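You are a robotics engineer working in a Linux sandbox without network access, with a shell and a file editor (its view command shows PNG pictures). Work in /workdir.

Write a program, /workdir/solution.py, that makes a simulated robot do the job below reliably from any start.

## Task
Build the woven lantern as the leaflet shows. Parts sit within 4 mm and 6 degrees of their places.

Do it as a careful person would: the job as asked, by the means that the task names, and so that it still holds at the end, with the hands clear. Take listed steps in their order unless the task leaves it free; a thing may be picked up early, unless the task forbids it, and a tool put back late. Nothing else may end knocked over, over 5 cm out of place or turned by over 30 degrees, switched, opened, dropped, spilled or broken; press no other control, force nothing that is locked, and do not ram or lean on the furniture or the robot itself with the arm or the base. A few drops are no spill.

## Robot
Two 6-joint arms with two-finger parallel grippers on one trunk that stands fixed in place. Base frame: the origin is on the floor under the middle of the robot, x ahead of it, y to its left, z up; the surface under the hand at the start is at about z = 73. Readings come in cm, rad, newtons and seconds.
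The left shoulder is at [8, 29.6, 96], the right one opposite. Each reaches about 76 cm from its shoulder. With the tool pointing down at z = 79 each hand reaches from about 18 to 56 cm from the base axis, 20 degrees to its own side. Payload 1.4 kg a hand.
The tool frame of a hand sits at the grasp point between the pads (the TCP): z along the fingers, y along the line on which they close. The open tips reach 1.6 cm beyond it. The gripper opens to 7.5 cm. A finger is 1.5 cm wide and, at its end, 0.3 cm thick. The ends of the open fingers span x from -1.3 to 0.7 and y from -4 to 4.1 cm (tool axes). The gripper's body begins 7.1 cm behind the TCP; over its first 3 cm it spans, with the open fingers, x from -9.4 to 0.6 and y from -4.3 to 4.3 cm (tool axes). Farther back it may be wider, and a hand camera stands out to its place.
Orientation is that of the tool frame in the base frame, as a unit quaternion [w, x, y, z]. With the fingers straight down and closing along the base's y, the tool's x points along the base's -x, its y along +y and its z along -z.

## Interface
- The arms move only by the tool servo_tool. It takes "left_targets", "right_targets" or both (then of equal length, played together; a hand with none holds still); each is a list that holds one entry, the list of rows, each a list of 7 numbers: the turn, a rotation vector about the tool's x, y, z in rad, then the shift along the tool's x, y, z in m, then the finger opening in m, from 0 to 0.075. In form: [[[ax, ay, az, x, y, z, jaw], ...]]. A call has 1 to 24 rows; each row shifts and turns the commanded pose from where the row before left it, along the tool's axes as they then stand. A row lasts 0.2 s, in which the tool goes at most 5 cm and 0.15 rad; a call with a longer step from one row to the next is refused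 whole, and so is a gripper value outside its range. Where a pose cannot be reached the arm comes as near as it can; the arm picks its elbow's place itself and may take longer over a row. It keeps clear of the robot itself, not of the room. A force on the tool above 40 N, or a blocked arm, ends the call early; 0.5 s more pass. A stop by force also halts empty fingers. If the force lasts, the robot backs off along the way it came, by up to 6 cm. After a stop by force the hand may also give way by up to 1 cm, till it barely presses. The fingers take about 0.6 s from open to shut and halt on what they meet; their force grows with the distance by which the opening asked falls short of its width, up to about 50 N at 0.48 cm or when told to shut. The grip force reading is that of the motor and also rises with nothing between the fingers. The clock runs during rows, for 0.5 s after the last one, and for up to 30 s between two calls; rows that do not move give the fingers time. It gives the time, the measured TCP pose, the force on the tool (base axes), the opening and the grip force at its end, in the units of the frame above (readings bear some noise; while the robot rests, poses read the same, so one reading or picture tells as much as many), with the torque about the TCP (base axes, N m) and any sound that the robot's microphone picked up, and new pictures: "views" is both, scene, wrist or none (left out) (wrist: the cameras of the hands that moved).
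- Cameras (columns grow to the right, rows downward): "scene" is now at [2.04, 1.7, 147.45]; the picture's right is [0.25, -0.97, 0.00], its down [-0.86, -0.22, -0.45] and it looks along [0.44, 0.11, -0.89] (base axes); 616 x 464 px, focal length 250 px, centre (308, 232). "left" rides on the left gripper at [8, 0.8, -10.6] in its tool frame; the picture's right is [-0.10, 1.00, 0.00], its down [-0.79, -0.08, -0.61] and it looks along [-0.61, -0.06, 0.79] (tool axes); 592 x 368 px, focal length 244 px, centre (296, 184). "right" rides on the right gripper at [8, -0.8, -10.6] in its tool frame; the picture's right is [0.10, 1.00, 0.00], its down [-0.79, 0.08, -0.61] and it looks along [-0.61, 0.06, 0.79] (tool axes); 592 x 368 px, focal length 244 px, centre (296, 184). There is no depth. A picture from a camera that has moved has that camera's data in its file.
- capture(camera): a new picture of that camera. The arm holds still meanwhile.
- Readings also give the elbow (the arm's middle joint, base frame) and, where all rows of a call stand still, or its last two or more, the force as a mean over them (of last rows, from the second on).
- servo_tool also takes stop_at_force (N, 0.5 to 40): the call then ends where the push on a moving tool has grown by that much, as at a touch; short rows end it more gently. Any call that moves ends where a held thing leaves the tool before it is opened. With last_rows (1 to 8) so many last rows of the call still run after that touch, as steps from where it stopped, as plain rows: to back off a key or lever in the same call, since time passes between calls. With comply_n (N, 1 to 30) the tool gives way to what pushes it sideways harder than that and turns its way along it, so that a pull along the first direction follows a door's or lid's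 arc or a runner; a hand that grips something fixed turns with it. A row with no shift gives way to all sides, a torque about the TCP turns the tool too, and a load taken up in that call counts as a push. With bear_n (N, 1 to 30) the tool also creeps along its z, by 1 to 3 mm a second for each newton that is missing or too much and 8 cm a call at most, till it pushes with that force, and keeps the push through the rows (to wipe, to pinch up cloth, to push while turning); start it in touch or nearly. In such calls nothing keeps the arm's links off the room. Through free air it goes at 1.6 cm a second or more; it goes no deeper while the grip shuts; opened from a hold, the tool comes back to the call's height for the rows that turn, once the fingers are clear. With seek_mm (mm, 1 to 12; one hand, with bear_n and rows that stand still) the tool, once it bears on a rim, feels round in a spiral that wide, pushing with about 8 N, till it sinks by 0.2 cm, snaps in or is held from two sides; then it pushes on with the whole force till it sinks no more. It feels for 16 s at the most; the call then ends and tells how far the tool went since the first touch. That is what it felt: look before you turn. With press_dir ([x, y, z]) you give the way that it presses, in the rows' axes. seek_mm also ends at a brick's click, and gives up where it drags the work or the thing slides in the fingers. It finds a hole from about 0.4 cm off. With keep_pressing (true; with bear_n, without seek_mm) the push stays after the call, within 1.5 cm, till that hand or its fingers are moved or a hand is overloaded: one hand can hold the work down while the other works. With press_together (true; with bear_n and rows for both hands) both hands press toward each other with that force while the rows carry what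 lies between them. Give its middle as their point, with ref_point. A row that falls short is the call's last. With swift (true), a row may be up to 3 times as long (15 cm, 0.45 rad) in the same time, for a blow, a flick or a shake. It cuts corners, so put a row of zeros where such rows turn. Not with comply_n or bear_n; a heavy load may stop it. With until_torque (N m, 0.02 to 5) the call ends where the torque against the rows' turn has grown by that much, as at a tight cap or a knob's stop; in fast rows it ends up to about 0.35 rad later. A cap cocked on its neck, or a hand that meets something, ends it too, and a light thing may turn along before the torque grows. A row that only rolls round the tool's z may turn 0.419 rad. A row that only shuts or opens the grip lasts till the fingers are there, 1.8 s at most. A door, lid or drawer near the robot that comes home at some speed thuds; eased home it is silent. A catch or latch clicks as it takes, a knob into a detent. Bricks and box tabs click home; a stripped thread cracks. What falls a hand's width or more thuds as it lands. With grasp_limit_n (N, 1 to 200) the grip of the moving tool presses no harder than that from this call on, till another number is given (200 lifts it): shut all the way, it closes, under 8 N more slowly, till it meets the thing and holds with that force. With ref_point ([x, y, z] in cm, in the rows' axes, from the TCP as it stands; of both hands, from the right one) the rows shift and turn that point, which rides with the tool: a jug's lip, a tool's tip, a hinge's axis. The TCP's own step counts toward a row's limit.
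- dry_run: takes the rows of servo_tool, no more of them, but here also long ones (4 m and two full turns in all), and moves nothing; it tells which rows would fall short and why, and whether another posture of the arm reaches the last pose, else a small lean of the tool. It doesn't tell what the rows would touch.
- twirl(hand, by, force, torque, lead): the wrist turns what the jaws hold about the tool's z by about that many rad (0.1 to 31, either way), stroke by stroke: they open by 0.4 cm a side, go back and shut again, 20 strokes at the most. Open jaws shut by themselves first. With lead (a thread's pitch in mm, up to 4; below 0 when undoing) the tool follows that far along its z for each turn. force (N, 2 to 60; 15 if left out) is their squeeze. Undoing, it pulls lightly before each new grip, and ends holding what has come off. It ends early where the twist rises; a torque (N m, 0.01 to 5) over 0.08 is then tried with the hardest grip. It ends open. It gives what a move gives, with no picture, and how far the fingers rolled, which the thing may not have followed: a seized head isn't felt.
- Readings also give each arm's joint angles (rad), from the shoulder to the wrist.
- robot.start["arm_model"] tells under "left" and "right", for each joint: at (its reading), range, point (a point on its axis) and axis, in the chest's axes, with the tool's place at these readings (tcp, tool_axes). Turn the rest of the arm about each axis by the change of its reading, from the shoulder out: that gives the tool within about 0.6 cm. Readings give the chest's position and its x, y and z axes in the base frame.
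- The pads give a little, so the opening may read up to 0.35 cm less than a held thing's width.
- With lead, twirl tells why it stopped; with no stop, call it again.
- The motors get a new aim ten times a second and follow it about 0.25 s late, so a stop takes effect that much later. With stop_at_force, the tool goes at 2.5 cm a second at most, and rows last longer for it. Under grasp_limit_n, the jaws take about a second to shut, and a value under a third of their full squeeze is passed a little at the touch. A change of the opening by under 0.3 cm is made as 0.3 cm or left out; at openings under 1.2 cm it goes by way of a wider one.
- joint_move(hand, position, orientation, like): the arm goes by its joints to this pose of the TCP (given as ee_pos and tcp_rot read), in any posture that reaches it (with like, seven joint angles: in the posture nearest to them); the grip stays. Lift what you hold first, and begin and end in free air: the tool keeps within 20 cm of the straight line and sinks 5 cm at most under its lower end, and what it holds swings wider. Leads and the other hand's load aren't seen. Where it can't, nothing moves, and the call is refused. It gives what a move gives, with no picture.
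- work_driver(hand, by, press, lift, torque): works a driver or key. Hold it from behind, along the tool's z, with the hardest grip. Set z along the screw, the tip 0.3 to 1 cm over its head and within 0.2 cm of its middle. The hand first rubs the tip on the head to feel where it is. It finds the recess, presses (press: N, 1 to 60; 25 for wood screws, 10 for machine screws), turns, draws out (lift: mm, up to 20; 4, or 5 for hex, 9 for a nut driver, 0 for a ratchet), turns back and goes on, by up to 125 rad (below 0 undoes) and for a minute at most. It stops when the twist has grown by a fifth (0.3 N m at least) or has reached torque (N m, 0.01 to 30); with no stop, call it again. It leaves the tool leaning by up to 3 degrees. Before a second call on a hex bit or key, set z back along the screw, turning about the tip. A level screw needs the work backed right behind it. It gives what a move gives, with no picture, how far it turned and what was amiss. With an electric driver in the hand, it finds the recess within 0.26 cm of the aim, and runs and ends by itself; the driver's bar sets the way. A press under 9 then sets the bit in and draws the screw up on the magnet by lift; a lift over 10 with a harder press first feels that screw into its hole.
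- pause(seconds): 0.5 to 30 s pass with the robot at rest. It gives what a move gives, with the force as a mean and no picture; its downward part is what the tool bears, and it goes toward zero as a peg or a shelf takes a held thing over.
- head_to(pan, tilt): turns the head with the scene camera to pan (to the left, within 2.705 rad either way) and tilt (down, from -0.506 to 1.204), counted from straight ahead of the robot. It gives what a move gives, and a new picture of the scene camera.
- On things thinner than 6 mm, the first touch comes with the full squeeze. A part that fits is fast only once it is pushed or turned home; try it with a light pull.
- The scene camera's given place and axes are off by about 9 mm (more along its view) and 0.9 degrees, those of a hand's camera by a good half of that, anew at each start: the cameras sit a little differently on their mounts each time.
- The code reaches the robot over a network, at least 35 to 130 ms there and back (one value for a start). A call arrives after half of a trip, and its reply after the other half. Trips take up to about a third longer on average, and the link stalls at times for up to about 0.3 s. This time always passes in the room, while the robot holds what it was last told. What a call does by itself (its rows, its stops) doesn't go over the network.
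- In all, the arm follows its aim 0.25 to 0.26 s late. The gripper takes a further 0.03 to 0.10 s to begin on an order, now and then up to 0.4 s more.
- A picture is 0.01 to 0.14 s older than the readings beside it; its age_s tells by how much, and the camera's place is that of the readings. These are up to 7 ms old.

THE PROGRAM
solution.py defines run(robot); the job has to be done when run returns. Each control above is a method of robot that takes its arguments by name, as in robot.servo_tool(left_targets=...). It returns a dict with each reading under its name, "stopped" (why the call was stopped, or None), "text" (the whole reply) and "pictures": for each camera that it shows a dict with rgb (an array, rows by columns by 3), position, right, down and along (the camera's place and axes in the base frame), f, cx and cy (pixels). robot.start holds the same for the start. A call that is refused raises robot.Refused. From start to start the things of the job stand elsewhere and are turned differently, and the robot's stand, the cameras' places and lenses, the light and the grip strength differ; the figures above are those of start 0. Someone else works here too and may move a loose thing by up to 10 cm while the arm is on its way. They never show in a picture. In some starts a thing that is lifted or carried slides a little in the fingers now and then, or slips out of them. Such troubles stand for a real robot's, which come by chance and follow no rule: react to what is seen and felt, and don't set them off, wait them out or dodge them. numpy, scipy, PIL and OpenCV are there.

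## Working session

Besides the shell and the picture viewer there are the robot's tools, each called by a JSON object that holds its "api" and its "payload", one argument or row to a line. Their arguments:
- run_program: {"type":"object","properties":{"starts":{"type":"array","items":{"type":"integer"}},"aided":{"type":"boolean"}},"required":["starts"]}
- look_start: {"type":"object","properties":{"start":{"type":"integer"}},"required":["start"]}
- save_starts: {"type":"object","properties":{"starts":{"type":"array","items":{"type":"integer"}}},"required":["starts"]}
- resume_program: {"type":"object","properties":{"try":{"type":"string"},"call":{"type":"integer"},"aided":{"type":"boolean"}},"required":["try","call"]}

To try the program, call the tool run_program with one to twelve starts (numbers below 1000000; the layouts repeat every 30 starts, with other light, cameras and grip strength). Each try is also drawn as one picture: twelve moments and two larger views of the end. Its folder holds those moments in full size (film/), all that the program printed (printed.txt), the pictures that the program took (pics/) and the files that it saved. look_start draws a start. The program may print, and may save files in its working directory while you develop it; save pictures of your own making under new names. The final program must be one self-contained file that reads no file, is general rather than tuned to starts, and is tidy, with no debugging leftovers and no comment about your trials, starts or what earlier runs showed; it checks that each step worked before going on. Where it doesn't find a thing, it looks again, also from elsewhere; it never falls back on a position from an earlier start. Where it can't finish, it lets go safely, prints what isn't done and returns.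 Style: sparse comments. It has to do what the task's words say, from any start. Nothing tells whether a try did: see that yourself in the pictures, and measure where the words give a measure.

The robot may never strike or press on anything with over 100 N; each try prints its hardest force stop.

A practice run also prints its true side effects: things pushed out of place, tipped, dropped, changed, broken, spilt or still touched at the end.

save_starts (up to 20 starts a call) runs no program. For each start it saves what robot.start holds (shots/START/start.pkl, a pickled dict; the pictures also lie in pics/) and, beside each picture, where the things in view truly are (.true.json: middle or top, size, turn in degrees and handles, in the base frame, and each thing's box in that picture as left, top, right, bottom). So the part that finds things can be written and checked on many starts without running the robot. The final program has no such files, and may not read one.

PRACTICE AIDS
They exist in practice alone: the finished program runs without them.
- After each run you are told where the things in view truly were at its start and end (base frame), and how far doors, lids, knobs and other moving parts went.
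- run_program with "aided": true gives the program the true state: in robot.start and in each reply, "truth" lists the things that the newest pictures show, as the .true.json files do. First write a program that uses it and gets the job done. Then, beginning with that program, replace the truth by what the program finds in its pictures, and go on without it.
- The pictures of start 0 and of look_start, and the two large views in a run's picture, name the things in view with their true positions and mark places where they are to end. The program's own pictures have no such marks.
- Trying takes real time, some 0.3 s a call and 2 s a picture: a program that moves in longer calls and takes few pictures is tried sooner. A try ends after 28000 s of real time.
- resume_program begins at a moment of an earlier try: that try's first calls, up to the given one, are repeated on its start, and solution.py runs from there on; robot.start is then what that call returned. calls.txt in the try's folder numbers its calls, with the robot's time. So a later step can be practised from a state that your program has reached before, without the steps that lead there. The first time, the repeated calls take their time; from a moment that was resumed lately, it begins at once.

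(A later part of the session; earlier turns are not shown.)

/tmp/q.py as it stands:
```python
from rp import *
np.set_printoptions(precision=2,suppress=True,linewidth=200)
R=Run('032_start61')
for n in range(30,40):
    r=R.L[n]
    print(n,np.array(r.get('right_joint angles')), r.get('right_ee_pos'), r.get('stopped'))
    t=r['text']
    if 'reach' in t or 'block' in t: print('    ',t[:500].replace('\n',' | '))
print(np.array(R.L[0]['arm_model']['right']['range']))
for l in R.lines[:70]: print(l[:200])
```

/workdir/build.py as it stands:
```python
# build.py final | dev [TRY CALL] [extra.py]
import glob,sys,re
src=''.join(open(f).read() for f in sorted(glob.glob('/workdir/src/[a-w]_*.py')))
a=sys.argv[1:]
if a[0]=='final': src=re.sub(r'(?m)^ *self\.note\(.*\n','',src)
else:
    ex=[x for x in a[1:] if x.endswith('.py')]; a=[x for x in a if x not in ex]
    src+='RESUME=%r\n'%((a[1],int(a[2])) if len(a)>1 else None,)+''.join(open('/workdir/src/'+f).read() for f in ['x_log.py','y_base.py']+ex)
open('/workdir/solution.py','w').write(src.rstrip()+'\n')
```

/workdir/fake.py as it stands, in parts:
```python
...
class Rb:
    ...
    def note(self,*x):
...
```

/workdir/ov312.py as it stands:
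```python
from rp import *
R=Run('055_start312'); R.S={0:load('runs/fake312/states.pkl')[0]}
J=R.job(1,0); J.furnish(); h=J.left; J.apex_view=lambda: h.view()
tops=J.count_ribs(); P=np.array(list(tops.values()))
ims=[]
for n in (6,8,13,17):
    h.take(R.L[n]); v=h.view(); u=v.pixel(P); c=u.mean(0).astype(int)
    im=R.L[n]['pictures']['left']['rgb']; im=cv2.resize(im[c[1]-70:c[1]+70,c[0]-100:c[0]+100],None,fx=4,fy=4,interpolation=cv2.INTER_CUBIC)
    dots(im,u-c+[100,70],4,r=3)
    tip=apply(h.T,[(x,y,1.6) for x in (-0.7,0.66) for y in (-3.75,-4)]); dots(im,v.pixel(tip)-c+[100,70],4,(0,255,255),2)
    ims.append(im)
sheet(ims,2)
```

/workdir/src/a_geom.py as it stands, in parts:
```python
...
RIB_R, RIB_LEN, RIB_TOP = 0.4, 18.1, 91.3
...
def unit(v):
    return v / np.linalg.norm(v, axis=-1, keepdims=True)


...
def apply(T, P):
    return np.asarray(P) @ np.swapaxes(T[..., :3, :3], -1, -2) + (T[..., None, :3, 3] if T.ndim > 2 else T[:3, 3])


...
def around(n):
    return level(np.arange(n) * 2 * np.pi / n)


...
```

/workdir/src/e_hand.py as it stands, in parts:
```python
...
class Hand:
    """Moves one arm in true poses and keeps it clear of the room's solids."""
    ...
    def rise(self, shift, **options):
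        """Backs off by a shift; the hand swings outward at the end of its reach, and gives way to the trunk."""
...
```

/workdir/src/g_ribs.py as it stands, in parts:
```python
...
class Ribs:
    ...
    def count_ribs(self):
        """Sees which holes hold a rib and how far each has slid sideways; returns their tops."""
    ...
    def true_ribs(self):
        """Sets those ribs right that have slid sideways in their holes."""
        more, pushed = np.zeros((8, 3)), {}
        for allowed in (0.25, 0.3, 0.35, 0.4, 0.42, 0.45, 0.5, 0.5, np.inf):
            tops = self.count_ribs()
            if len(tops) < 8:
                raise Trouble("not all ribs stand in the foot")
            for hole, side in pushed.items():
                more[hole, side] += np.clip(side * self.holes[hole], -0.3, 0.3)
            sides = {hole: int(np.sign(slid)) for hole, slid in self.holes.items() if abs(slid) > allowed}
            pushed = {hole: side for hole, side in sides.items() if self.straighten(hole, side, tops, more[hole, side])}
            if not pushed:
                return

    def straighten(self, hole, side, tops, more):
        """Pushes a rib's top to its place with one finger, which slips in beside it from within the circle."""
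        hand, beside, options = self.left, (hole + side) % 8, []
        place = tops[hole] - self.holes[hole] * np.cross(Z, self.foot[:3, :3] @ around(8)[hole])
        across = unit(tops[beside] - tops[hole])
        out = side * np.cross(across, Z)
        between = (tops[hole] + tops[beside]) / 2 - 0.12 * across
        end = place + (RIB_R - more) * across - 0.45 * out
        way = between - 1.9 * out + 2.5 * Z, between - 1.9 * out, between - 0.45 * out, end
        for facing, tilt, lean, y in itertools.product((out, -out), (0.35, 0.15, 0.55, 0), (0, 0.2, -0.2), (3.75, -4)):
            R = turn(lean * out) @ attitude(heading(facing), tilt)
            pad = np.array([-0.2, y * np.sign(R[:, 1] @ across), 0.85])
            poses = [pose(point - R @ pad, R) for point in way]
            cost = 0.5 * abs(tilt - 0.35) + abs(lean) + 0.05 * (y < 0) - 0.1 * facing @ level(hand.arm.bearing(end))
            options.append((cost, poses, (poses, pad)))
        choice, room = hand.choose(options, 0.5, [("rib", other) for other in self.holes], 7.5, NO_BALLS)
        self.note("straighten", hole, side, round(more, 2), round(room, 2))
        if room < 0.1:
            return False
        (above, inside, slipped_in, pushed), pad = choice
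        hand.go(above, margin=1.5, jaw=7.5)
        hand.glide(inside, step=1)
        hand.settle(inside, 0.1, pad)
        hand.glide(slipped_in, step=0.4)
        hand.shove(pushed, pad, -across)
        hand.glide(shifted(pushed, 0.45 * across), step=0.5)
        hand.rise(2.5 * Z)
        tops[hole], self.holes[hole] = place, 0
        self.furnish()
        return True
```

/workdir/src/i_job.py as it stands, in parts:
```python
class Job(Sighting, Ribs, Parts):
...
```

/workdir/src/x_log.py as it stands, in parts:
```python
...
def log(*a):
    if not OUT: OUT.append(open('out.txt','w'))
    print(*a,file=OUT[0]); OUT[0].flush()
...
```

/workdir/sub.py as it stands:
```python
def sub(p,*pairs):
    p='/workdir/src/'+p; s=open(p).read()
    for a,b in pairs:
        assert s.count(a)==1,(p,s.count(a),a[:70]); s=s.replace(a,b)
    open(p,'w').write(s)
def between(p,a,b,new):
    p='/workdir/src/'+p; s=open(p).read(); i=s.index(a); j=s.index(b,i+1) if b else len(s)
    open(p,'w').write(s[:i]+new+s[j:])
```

View /workdir/pics/a.png

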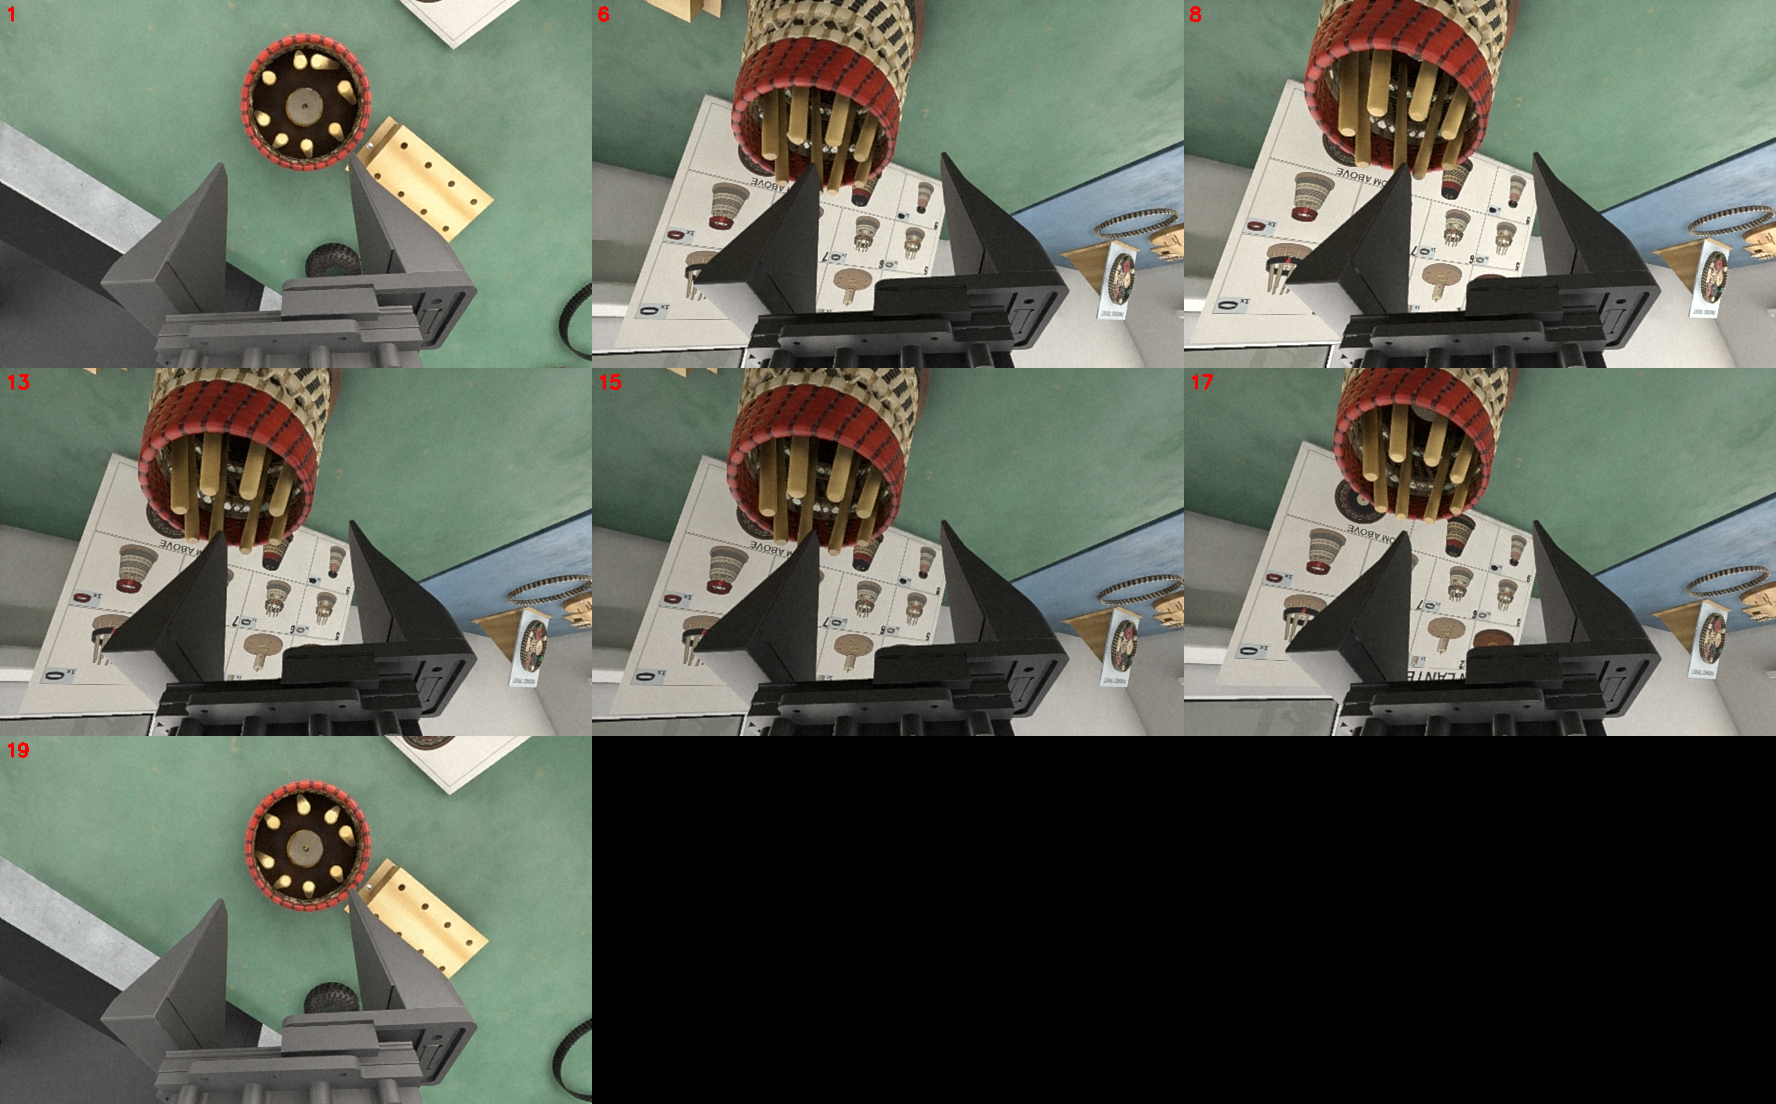

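```bash
cd /workdir; sed -i "s/h.take(R.L\[n\]); v=h.view()/h.take(R.L[n-1]); h.reply=R.L[n]; v=h.view()/" ov312.py; python3 ov312.py; sed -n 1,50p src/c_view3.py
```

```text
    count [0, 1, 2, 3, 4, 5, 6, 7] [ 0.93 -0.11  0.    0.62  0.28 -0.    0.17  0.81]
class Shape:
    """A round part: all that lies within `skin` of its profile, a chain of (radius, height) points.

    Its tint is its colour against the table's, on a log scale; the mix of colours rises at its edge.
    """

    def __init__(self, profile, skin, tint, mix=(-1, 1, 0)):
        self.profile, self.skin, self.tint, self.mix = np.array(profile, float), skin, tint, np.float32(mix)
        self.radius, self.height = self.profile.max(0) + skin

    def hoops(self, step):
        return np.vstack([line(a, b, step)[:-1] for a, b in zip(self.profile, self.profile[1:])] + [self.profile[-1]])

    def distance(self, P):
        flat = np.stack([np.linalg.norm(P[..., :2], axis=-1), P[..., 2]], -1)
        return np.min([rod(a, b, self.skin)(flat) for a, b in zip(self.profile, self.profile[1:])], 0)

    def solid(self, T):
        return lambda P: self.distance(apply(inv(T), P))

    def balls(self, T):
        P = np.vstack([z * Z + r * around(int(5 * r) + 1) for r, z in self.hoops(2.5)])
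        return np.c_[apply(T, P), np.full(len(P), self.skin + 0.1)]

    def edges(self, eye, n=64, step=3.0):
        """Points of the silhouette, tangents, and directions that lead off the part."""
        r, z = self.hoops(min(step, self.radius / 2)).T[..., None, None]
        centres = (r * around(n) + z * Z).reshape(-1, 3)
        along, ray = np.cross(Z, centres), unit(centres - eye)
        off = unit(np.cross(along, ray) + 1e-9)
        P, along, ray, off = (np.r_[a, b] for a, b in ((centres, centres), (along, along), (ray, ray), (off, -off)))
        P = P + self.skin * off
        depths = line(-2 * self.radius - 2, 2 * self.radius + 2, 0.3)[:, None, None]
        seen = self.distance(P + depths * ray).min(0) > -0.015
        seen &= self.distance(P + 0.25 * off + depths * ray).min(0) > 0.15
        return P[seen], unit(along[seen] + 1e-9), off[seen]

    def outline(self, view, eye):
        yield (view.rgb @ self.mix, 10, *self.edges(eye))

    def template(self, eye):
        """Points that lie just inside the silhouette, and points just outside it."""
        P, _, off = self.edges(eye, 32)
        return P - (0.7 if self.profile[-1, 0] < 1 else 0.3) * off, P + 0.7 * off


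def band(k, *looks):
    return Shape([(6.93 - 0.513 * k, 0.26), (6.52 - 0.513 * k, 2.64)], 0.255, *looks)
```

View /workdir/pics/a.png

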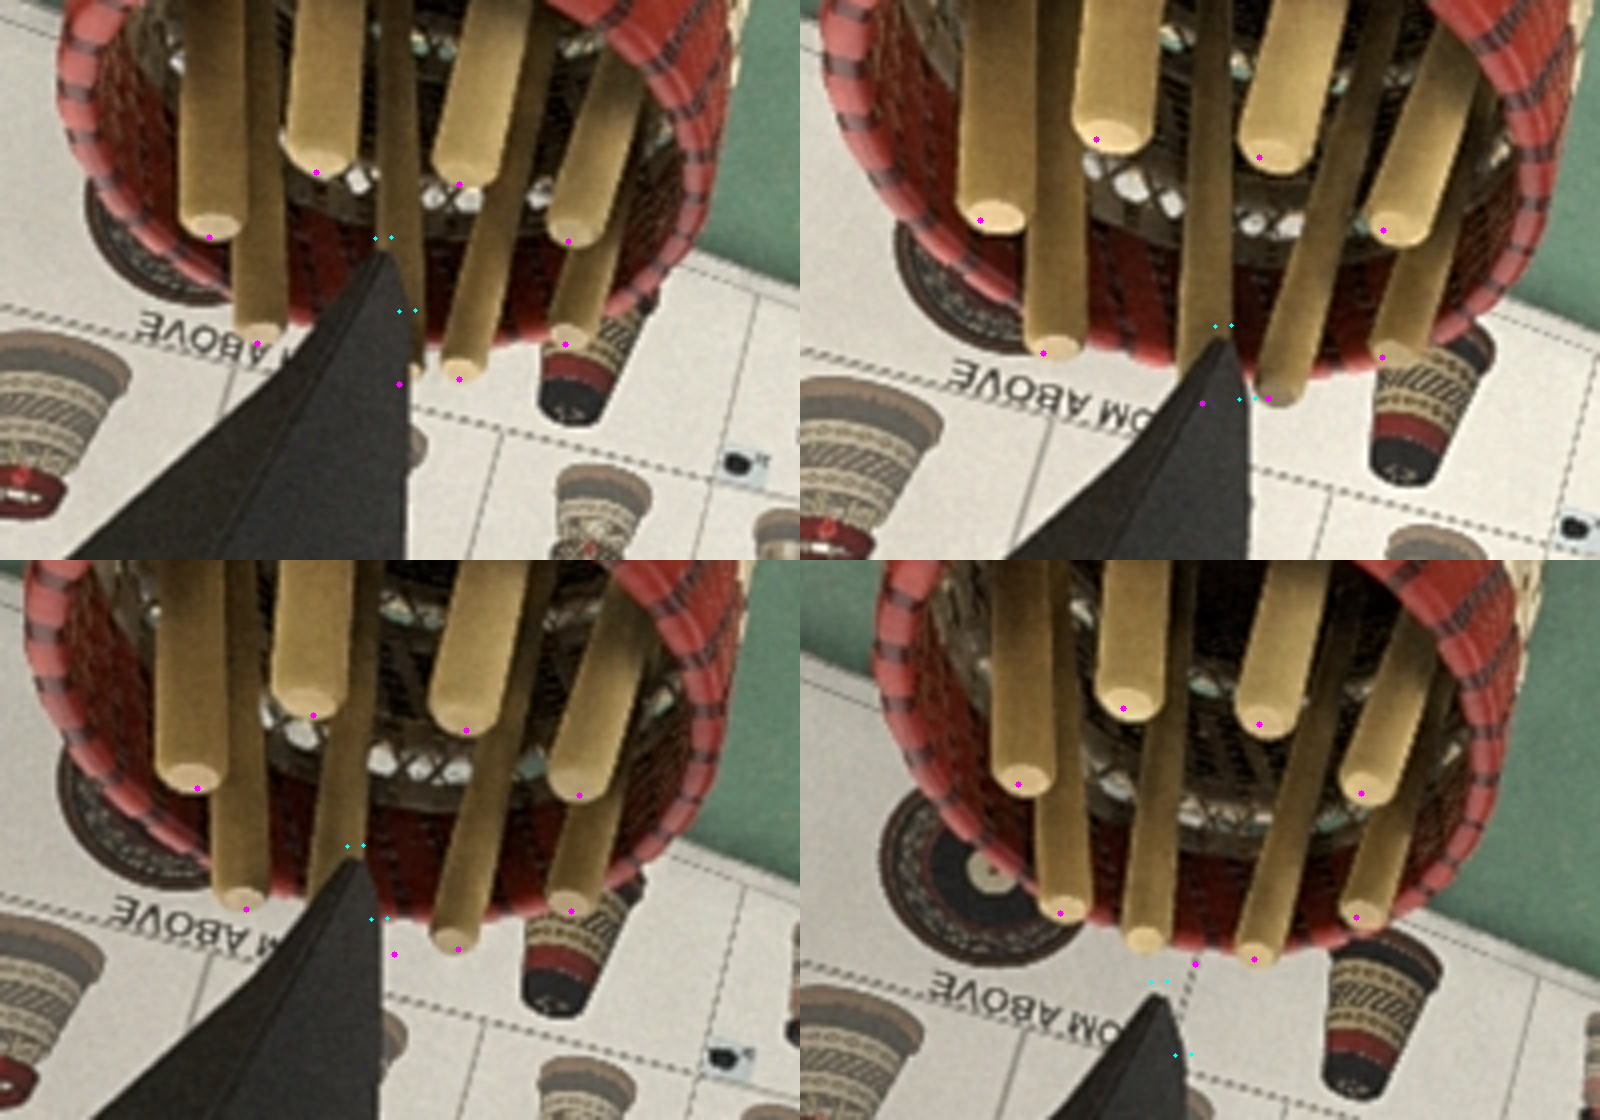

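```bash
cd /workdir; cat q.py; cat > /tmp/p1.py <<'EOF'
s=open('/workdir/src/g_ribs.py').read()
def sub(a,b):
    global s
    assert s.count(a)==1,a
    s=s.replace(a,b)
sub('''                more[hole, side] += np.clip(side * self.holes[hole], -0.3, 0.3)
''','''                more[hole, side] = min(more[hole, side] + np.clip(side * self.holes[hole], -0.3, 0.3), 0.5)
''')
sub('''        place = tops[hole] - self.holes[hole] * np.cross(Z, self.foot[:3, :3] @ around(8)[hole])
        across = unit(tops[beside] - tops[hole])
        out = side * np.cross(across, Z)
        between = (tops[hole] + tops[beside]) / 2 - 0.12 * across
        end = place + (RIB_R - more) * across - 0.45 * out
        way = between - 1.9 * out + 2.5 * Z, between - 1.9 * out, between - 0.45 * out, end
''','''        back, gap = side * np.cross(self.foot[:3, :3] @ around(8)[hole], Z), tops[beside] - tops[hole]
        place, across = tops[hole] + abs(self.holes[hole]) * back, unit(unit(gap) - back)
        out = side * np.cross(across, Z)
        between = tops[hole] + (gap @ across / 2 - 0.12) * across - 0.3 * out
        end = place + more * back + RIB_R * across - 0.3 * out
        way = between - 1.75 * out + 2.7 * Z, between - 1.75 * out, between, end
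''')
sub("np.sign(R[:, 1] @ across), 0.85])","np.sign(R[:, 1] @ across), 0.65])")
sub("(3.75, -4)):","(3.75, -4.03)):")
sub("hand.shove(pushed, pad, -across)","hand.shove(pushed, pad, back)")
sub("        hand.rise(2.5 * Z)\n        tops[hole]","        hand.rise(2.7 * Z)\n        tops[hole]")
open('/workdir/src/g_ribs.py','w').write(s)
EOF
python3 /tmp/p1.py
cat > src/z_312b.py <<'EOF'
_shove=Hand.shove
def shove(h,goal,pad,way):
    a=apply(h.T,pad)-FOOT[0]
    _shove(h,goal,pad,way)
    h.note('       from',a,'to',apply(h.T,pad)-FOOT[0],apply(goal,pad)-FOOT[0],pad[1])
Hand.shove=shove
FOOT=[0]
def scramble(self,moves):
    tops=self.count_ribs()
    for hole,to in moves.items():
        d=self.holes[hole]-to; self.holes[hole]=d
        self.straighten(hole,int(np.sign(d)),tops,0)
def build(self):
    for h in self.hands: h.aim=h.read
    FOOT[0]=self.foot[:3,3]
    self.true_ribs()
    for moves in SCRAMBLES:
        log('SCRAMBLE',moves); scramble(self,moves); log('TRUE'); self.true_ribs()
SCRAMBLES=[{0:0.9,1:-0.5,4:-1.0,3:0.5,6:1.0}]
Job.build=build
Job.withdraw=lambda s:None
EOF
python3 build.py dev fake312 0 z_312b.py
```

```text
from sub import sub
sub('c_view3.py',
('''def find_part(view, shape, near, reach):
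    """The pose of a round part that lies close to a pose and leans like it, and how well it matches."""
''','''def fit_part(view, shape, near):
    """The pose of a round part that lies close to a pose and leans like it, and how well its outline matches."""
    T = fit_outline([view], near, shape.outline, (8, 5, 3), [1e-3] * 3 + [1, 1, 0.01])[0]
    T, _, quality = fit_outline([view], T, shape.outline, (3, 2), [0.005] * 3 + [0.3, 0.3, 0.1])
    return pose(T[:3, 3], near[:3, :3]), quality


def find_part(view, shape, near, reach):
    """The same for a part that may lie up to this far off; its colour has to match as well."""
'''),
('''    T = fit_outline([view], pose(spot, R), shape.outline, (8, 5, 3), [1e-3] * 3 + [1, 1, 0.01])[0]
    T, _, quality = fit_outline([view], T, shape.outline, (3, 2), [0.005] * 3 + [0.3, 0.3, 0.1])
''','''    T, quality = fit_part(view, shape, pose(spot, R))
'''),
('''    return pose(T[:3, 3], R), (score + quality) / 2
''','''    return T, (score + quality) / 2
'''))
sub('h_parts.py',
('''        T, score = find_part(hand.view(NO_BALLS), SHAPES[name], self.at[name], 2)
''','''        view, shape, near = hand.view(NO_BALLS), SHAPES[name], self.at[name]
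        T, score = max(fit_part(view, shape, near), find_part(view, shape, near, 2), key=lambda fit: fit[1])
        shift = offset(near, T)[3:]
'''),
('''        if score < 0.28:
''','''        if score < 0.28 or np.linalg.norm(shift) > 2:
'''),
('''        tool = shifted(tool, offset(self.at[name], T)[3:])
''','''        tool = shifted(tool, shift)
'''))
sub('i_job.py',
('''                    raise Trouble(str(trouble)) from None
''','''                    raise Trouble(str(trouble)) from None
                print(f"Trying again: {trouble}.")
'''))
```

{"api": "resume_program", "payload": {
  "try": "051_start312",
  "call": 675,
  "aided": true
}}

```text
start 312: the program ran to its end; ended at 1567 s after 228 calls; force stops 0; side effects: none; picture: runs/057_start312/film.png
truly, at the start (base frame, cm): drilled lantern foot middle [46.7, 11.3, 74.5], turned -137.0 degrees; battery candle middle [65.9, -12.2, 76.3], turned -57.0 degrees; cane rib middle [45.5, -1.7, 82.5], turned 90.0 degrees; cane rib middle [45.5, -5.9, 82.5], turned 90.0 degrees; cane rib middle [45.5, -10.1, 82.5], turned 90.0 degrees; cane rib middle [45.5, -14.3, 82.5], turned 90.0 degrees; cane rib middle [50.5, -1.7, 82.5], turned 90.0 degrees; cane rib middle [50.5, -5.9, 82.5], turned 90.0 degrees; cane rib middle [50.5, -10.1, 82.5], turned 90.0 degrees; cane rib middle [50.5, -14.3, 82.5], turned 90.0 degrees; black lantern band middle [32.2, 58.3, 74.5], turned -41.0 degrees; wide openwork band middle [53.8, 33.6, 74.5], turned 3.0 degrees; striped lantern band middle [31.6, -28.1, 74.5], turned -141.0 degrees; narrow openwork band middle [60.4, 55.9, 74.5], turned 59.0 degrees; red lantern band middle [35.3, 35.9, 74.5], turned -11.0 degrees; black lantern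 crown middle [29.3, -7.7, 74.3], turned -68.0 degrees
truly, at the end (base frame, cm): drilled lantern foot middle [46.7, 11.3, 74.5], turned -137.0 degrees; battery candle middle [46.8, 11.3, 78.5], turned -14.0 degrees; cane rib middle [51.3, 11.0, 82.5], turned 99.0 degrees; cane rib middle [49.8, 8.0, 82.5], turned 144.0 degrees; cane rib middle [46.9, 15.9, 82.5], turned -61.0 degrees; cane rib middle [46.5, 6.8, 82.5], turned -126.0 degrees; cane rib middle [50.0, 14.4, 82.5], turned 100.0 degrees; cane rib middle [42.2, 11.4, 82.5], turned -125.0 degrees; cane rib middle [43.6, 14.6, 82.5], turned -148.0 degrees; cane rib middle [43.4, 8.2, 82.5], turned -148.0 degrees; black lantern band middle [46.8, 11.2, 76.6], turned -111.0 degrees; wide openwork band middle [46.8, 11.3, 79.6], turned -26.0 degrees; striped lantern band middle [46.8, 11.3, 82.5], turned -113.0 degrees; narrow openwork band middle [46.8, 11.2, 85.4], turned 6.0 degrees; red lantern band middle [46.7, 11.2, 88.3], turned -54.0 degrees; black lantern crown middle [29.3, -7.7, 74.3], turned -68.0 degrees
The lantern is built.
```

```bash
cd /workdir; cat runs/057_start312/out.txt
```

```text
1 count [0, 1, 2, 3, 4, 5, 6, 7] [ 0.91 -0.13  0.    0.63  0.3  -0.01  0.17  0.79]
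1 straighten 0 1 0.0 1.43
13        from [ 2.29  1.05 16.57] to [ 2.14  0.38 16.23] [ 2.16  0.34 16.3 ] 3.75
15 straighten 3 1 0.0 1.45
26        from [-2.16  0.86 16.4 ] to [-1.68  1.56 16.34] [-1.67  1.54 16.3 ] -3.75
28 straighten 4 1 0.0 1.65
36        from [-2.14 -0.54 16.32] to [-2.22 -0.17 16.12] [-2.14 -0.11 16.3 ] -3.75
38 straighten 7 1 0.0 1.42
49        from [ 2.6  -0.64 16.46] to [ 1.79 -1.3  16.3 ] [ 1.8  -1.37 16.3 ] 3.75
53 count [0, 1, 2, 3, 4, 5, 6, 7] [ 0.26 -0.09  0.11  0.01  0.11 -0.02  0.19  0.29]
SCRAMBLE {0: 0.9, 1: -0.5, 4: -1.0, 3: 0.5, 6: 1.0}
54 count [0, 1, 2, 3, 4, 5, 6, 7] [ 0.26 -0.09  0.11  0.01  0.11 -0.02  0.19  0.26]
54 straighten 0 -1 0 1.71
64        from [ 2.17 -0.76 16.62] to [ 2.26  0.36 16.28] [ 2.11  0.41 16.3 ] -3.75
66 straighten 1 1 0 1.73
75        from [ 0.96  2.07 16.43] to [ 1.57  1.32 16.3 ] [ 1.58  1.3  16.3 ] -4.03
77 straighten 4 1 0 1.51
89        from [-2.17 -0.64 16.24] to [-2.33  0.66 16.22] [-2.24  0.68 16.3 ] -3.75
91 straighten 3 -1 0 1.58
101        from [-0.91  2.07 16.21] to [-1.7  1.5 16.3] [-1.74  1.47 16.3 ] 3.75
103 straighten 6 -1 0 1.58
112        from [-0.88 -1.99 16.5 ] to [ 0.46 -2.24 16.27] [ 0.49 -2.29 16.3 ] 4.03
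TRUE
115 count [0, 1, 2, 3, 4, 5, 6, 7] [ 0.65 -0.55  0.27  0.43 -0.84 -0.04  0.91  0.42]
115 straighten 0 1 0.0 1.63
126        from [ 2.33  0.71 16.63] to [ 2.11  0.17 16.26] [ 2.09  0.17 16.3 ] 3.75
128 straighten 1 -1 0.0 1.63
135        from [ 2.39  0.71 16.6 ] to [ 1.83  1.18 16.24] [ 1.7   1.15 16.3 ] -3.75
137 straighten 2 1 0.0 1.53
145        from [-0.94  2.15 16.44] to [-0.29  2.22 16.39] [-0.29  2.2  16.3 ] -3.75
147 straighten 3 1 0.0 1.52
153        from [-2.04  1.04 16.29] to [-1.71  1.16 16.49] [-1.85  1.28 16.3 ] -3.75
155 straighten 4 -1 0.0 1.44
164        from [-2.08  1.28 16.28] to [-2.25  0.25 16.24] [-2.2   0.27 16.3 ] 3.75
166 straighten 6 1 0.0 1.41
177        from [ 1.46 -2.18 16.53] to [ 0.12 -2.15 16.23] [ 0.14 -2.24 16.3 ] 3.75
179 straighten 7 1 0.0 1.55
186        from [ 2.28 -1.12 16.64] to [ 1.58 -1.42 16.15] [ 1.68 -1.51 16.3 ] 3.75
190 count [0, 1, 2, 3, 4, 5, 6, 7] [ 0.34 -0.37  0.31 -0.36  0.03 -0.06 -0.02 -0.03]
190 straighten 0 1 0.3 1.7
197        from [ 2.18  0.71 16.6 ] to [ 2.12 -0.12 16.41] [ 2.06 -0.13 16.3 ] 3.75
199 straighten 1 -1 0.3 1.69
206        from [ 2.24  0.72 16.56] to [ 1.45  1.39 16.31] [ 1.48  1.35 16.3 ] -3.75
208 straighten 2 1 0.3 1.59
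214        from [-0.8   2.25 16.33] to [-0.11  2.12 16.36] [-0.05  2.13 16.3 ] -3.75
216 straighten 3 -1 0.0 1.61
225        from [-0.82  2.21 16.36] to [-1.34  1.64 16.28] [-1.33  1.7  16.3 ] 3.75
228 count [0, 1, 2, 3, 4, 5, 6, 7] [-0.24  0.09 -0.02 -0.05  0.05 -0.03 -0.    0.02]
```

```bash
cd /workdir; cat > q.py <<'EOF'
from sub import sub
sub('g_ribs.py',
("more, pushed = np.zeros((8, 3)), {}","more, pushed = np.full((8, 3), 0.1), {}"),
("np.clip(side * self.holes[hole], -0.3, 0.3), 0.5)","np.clip(0.7 * side * self.holes[hole], -0.3, 0.3), 0.6)"))
EOF
python3 q.py; python3 build.py final; python3 -c "import ast;ast.parse(open('solution.py').read())"; diff old/solution_051.py solution.py; awk 'length>122' solution.py | head; cp solution.py old/solution_058.py; cp -r src old/src_058
```

```text
1582c1582
<         more, pushed = np.zeros((8, 3)), {}
---
>         more, pushed = np.full((8, 3), 0.1), {}
1588c1588
<                 more[hole, side] += np.clip(side * self.holes[hole], -0.3, 0.3)
---
>                 more[hole, side] = min(more[hole, side] + np.clip(0.7 * side * self.holes[hole], -0.3, 0.3), 0.6)
1597,1598c1597,1598
<         place = tops[hole] - self.holes[hole] * np.cross(Z, self.foot[:3, :3] @ around(8)[hole])
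<         across = unit(tops[beside] - tops[hole])
---
>         back, gap = side * np.cross(self.foot[:3, :3] @ around(8)[hole], Z), tops[beside] - tops[hole]
>         place, across = tops[hole] + abs(self.holes[hole]) * back, unit(unit(gap) - back)
1600,1603c1600,1603
<         between = (tops[hole] + tops[beside]) / 2 - 0.12 * across
<         end = place + (RIB_R - more) * across - 0.45 * out
<         way = between - 1.9 * out + 2.5 * Z, between - 1.9 * out, between - 0.45 * out, end
<         for facing, tilt, lean, y in itertools.product((out, -out), (0.35, 0.15, 0.55, 0), (0, 0.2, -0.2), (3.75, -4)):
---
>         between = tops[hole] + (gap @ across / 2 - 0.12) * across - 0.3 * out
>         end = place + more * back + RIB_R * across - 0.3 * out
>         way = between - 1.75 * out + 2.7 * Z, between - 1.75 * out, between, end
>         for facing, tilt, lean, y in itertools.product((out, -out), (0.35, 0.15, 0.55, 0), (0, 0.2, -0.2), (3.75, -4.03)):
1605c1605
<             pad = np.array([-0.2, y * np.sign(R[:, 1] @ across), 0.85])
---
>             pad = np.array([-0.2, y * np.sign(R[:, 1] @ across), 0.65])
1617c1617
<         hand.shove(pushed, pad, -across)
---
>         hand.shove(pushed, pad, back)
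1619c1619
<         hand.rise(2.5 * Z)
---
>         hand.rise(2.7 * Z)
```

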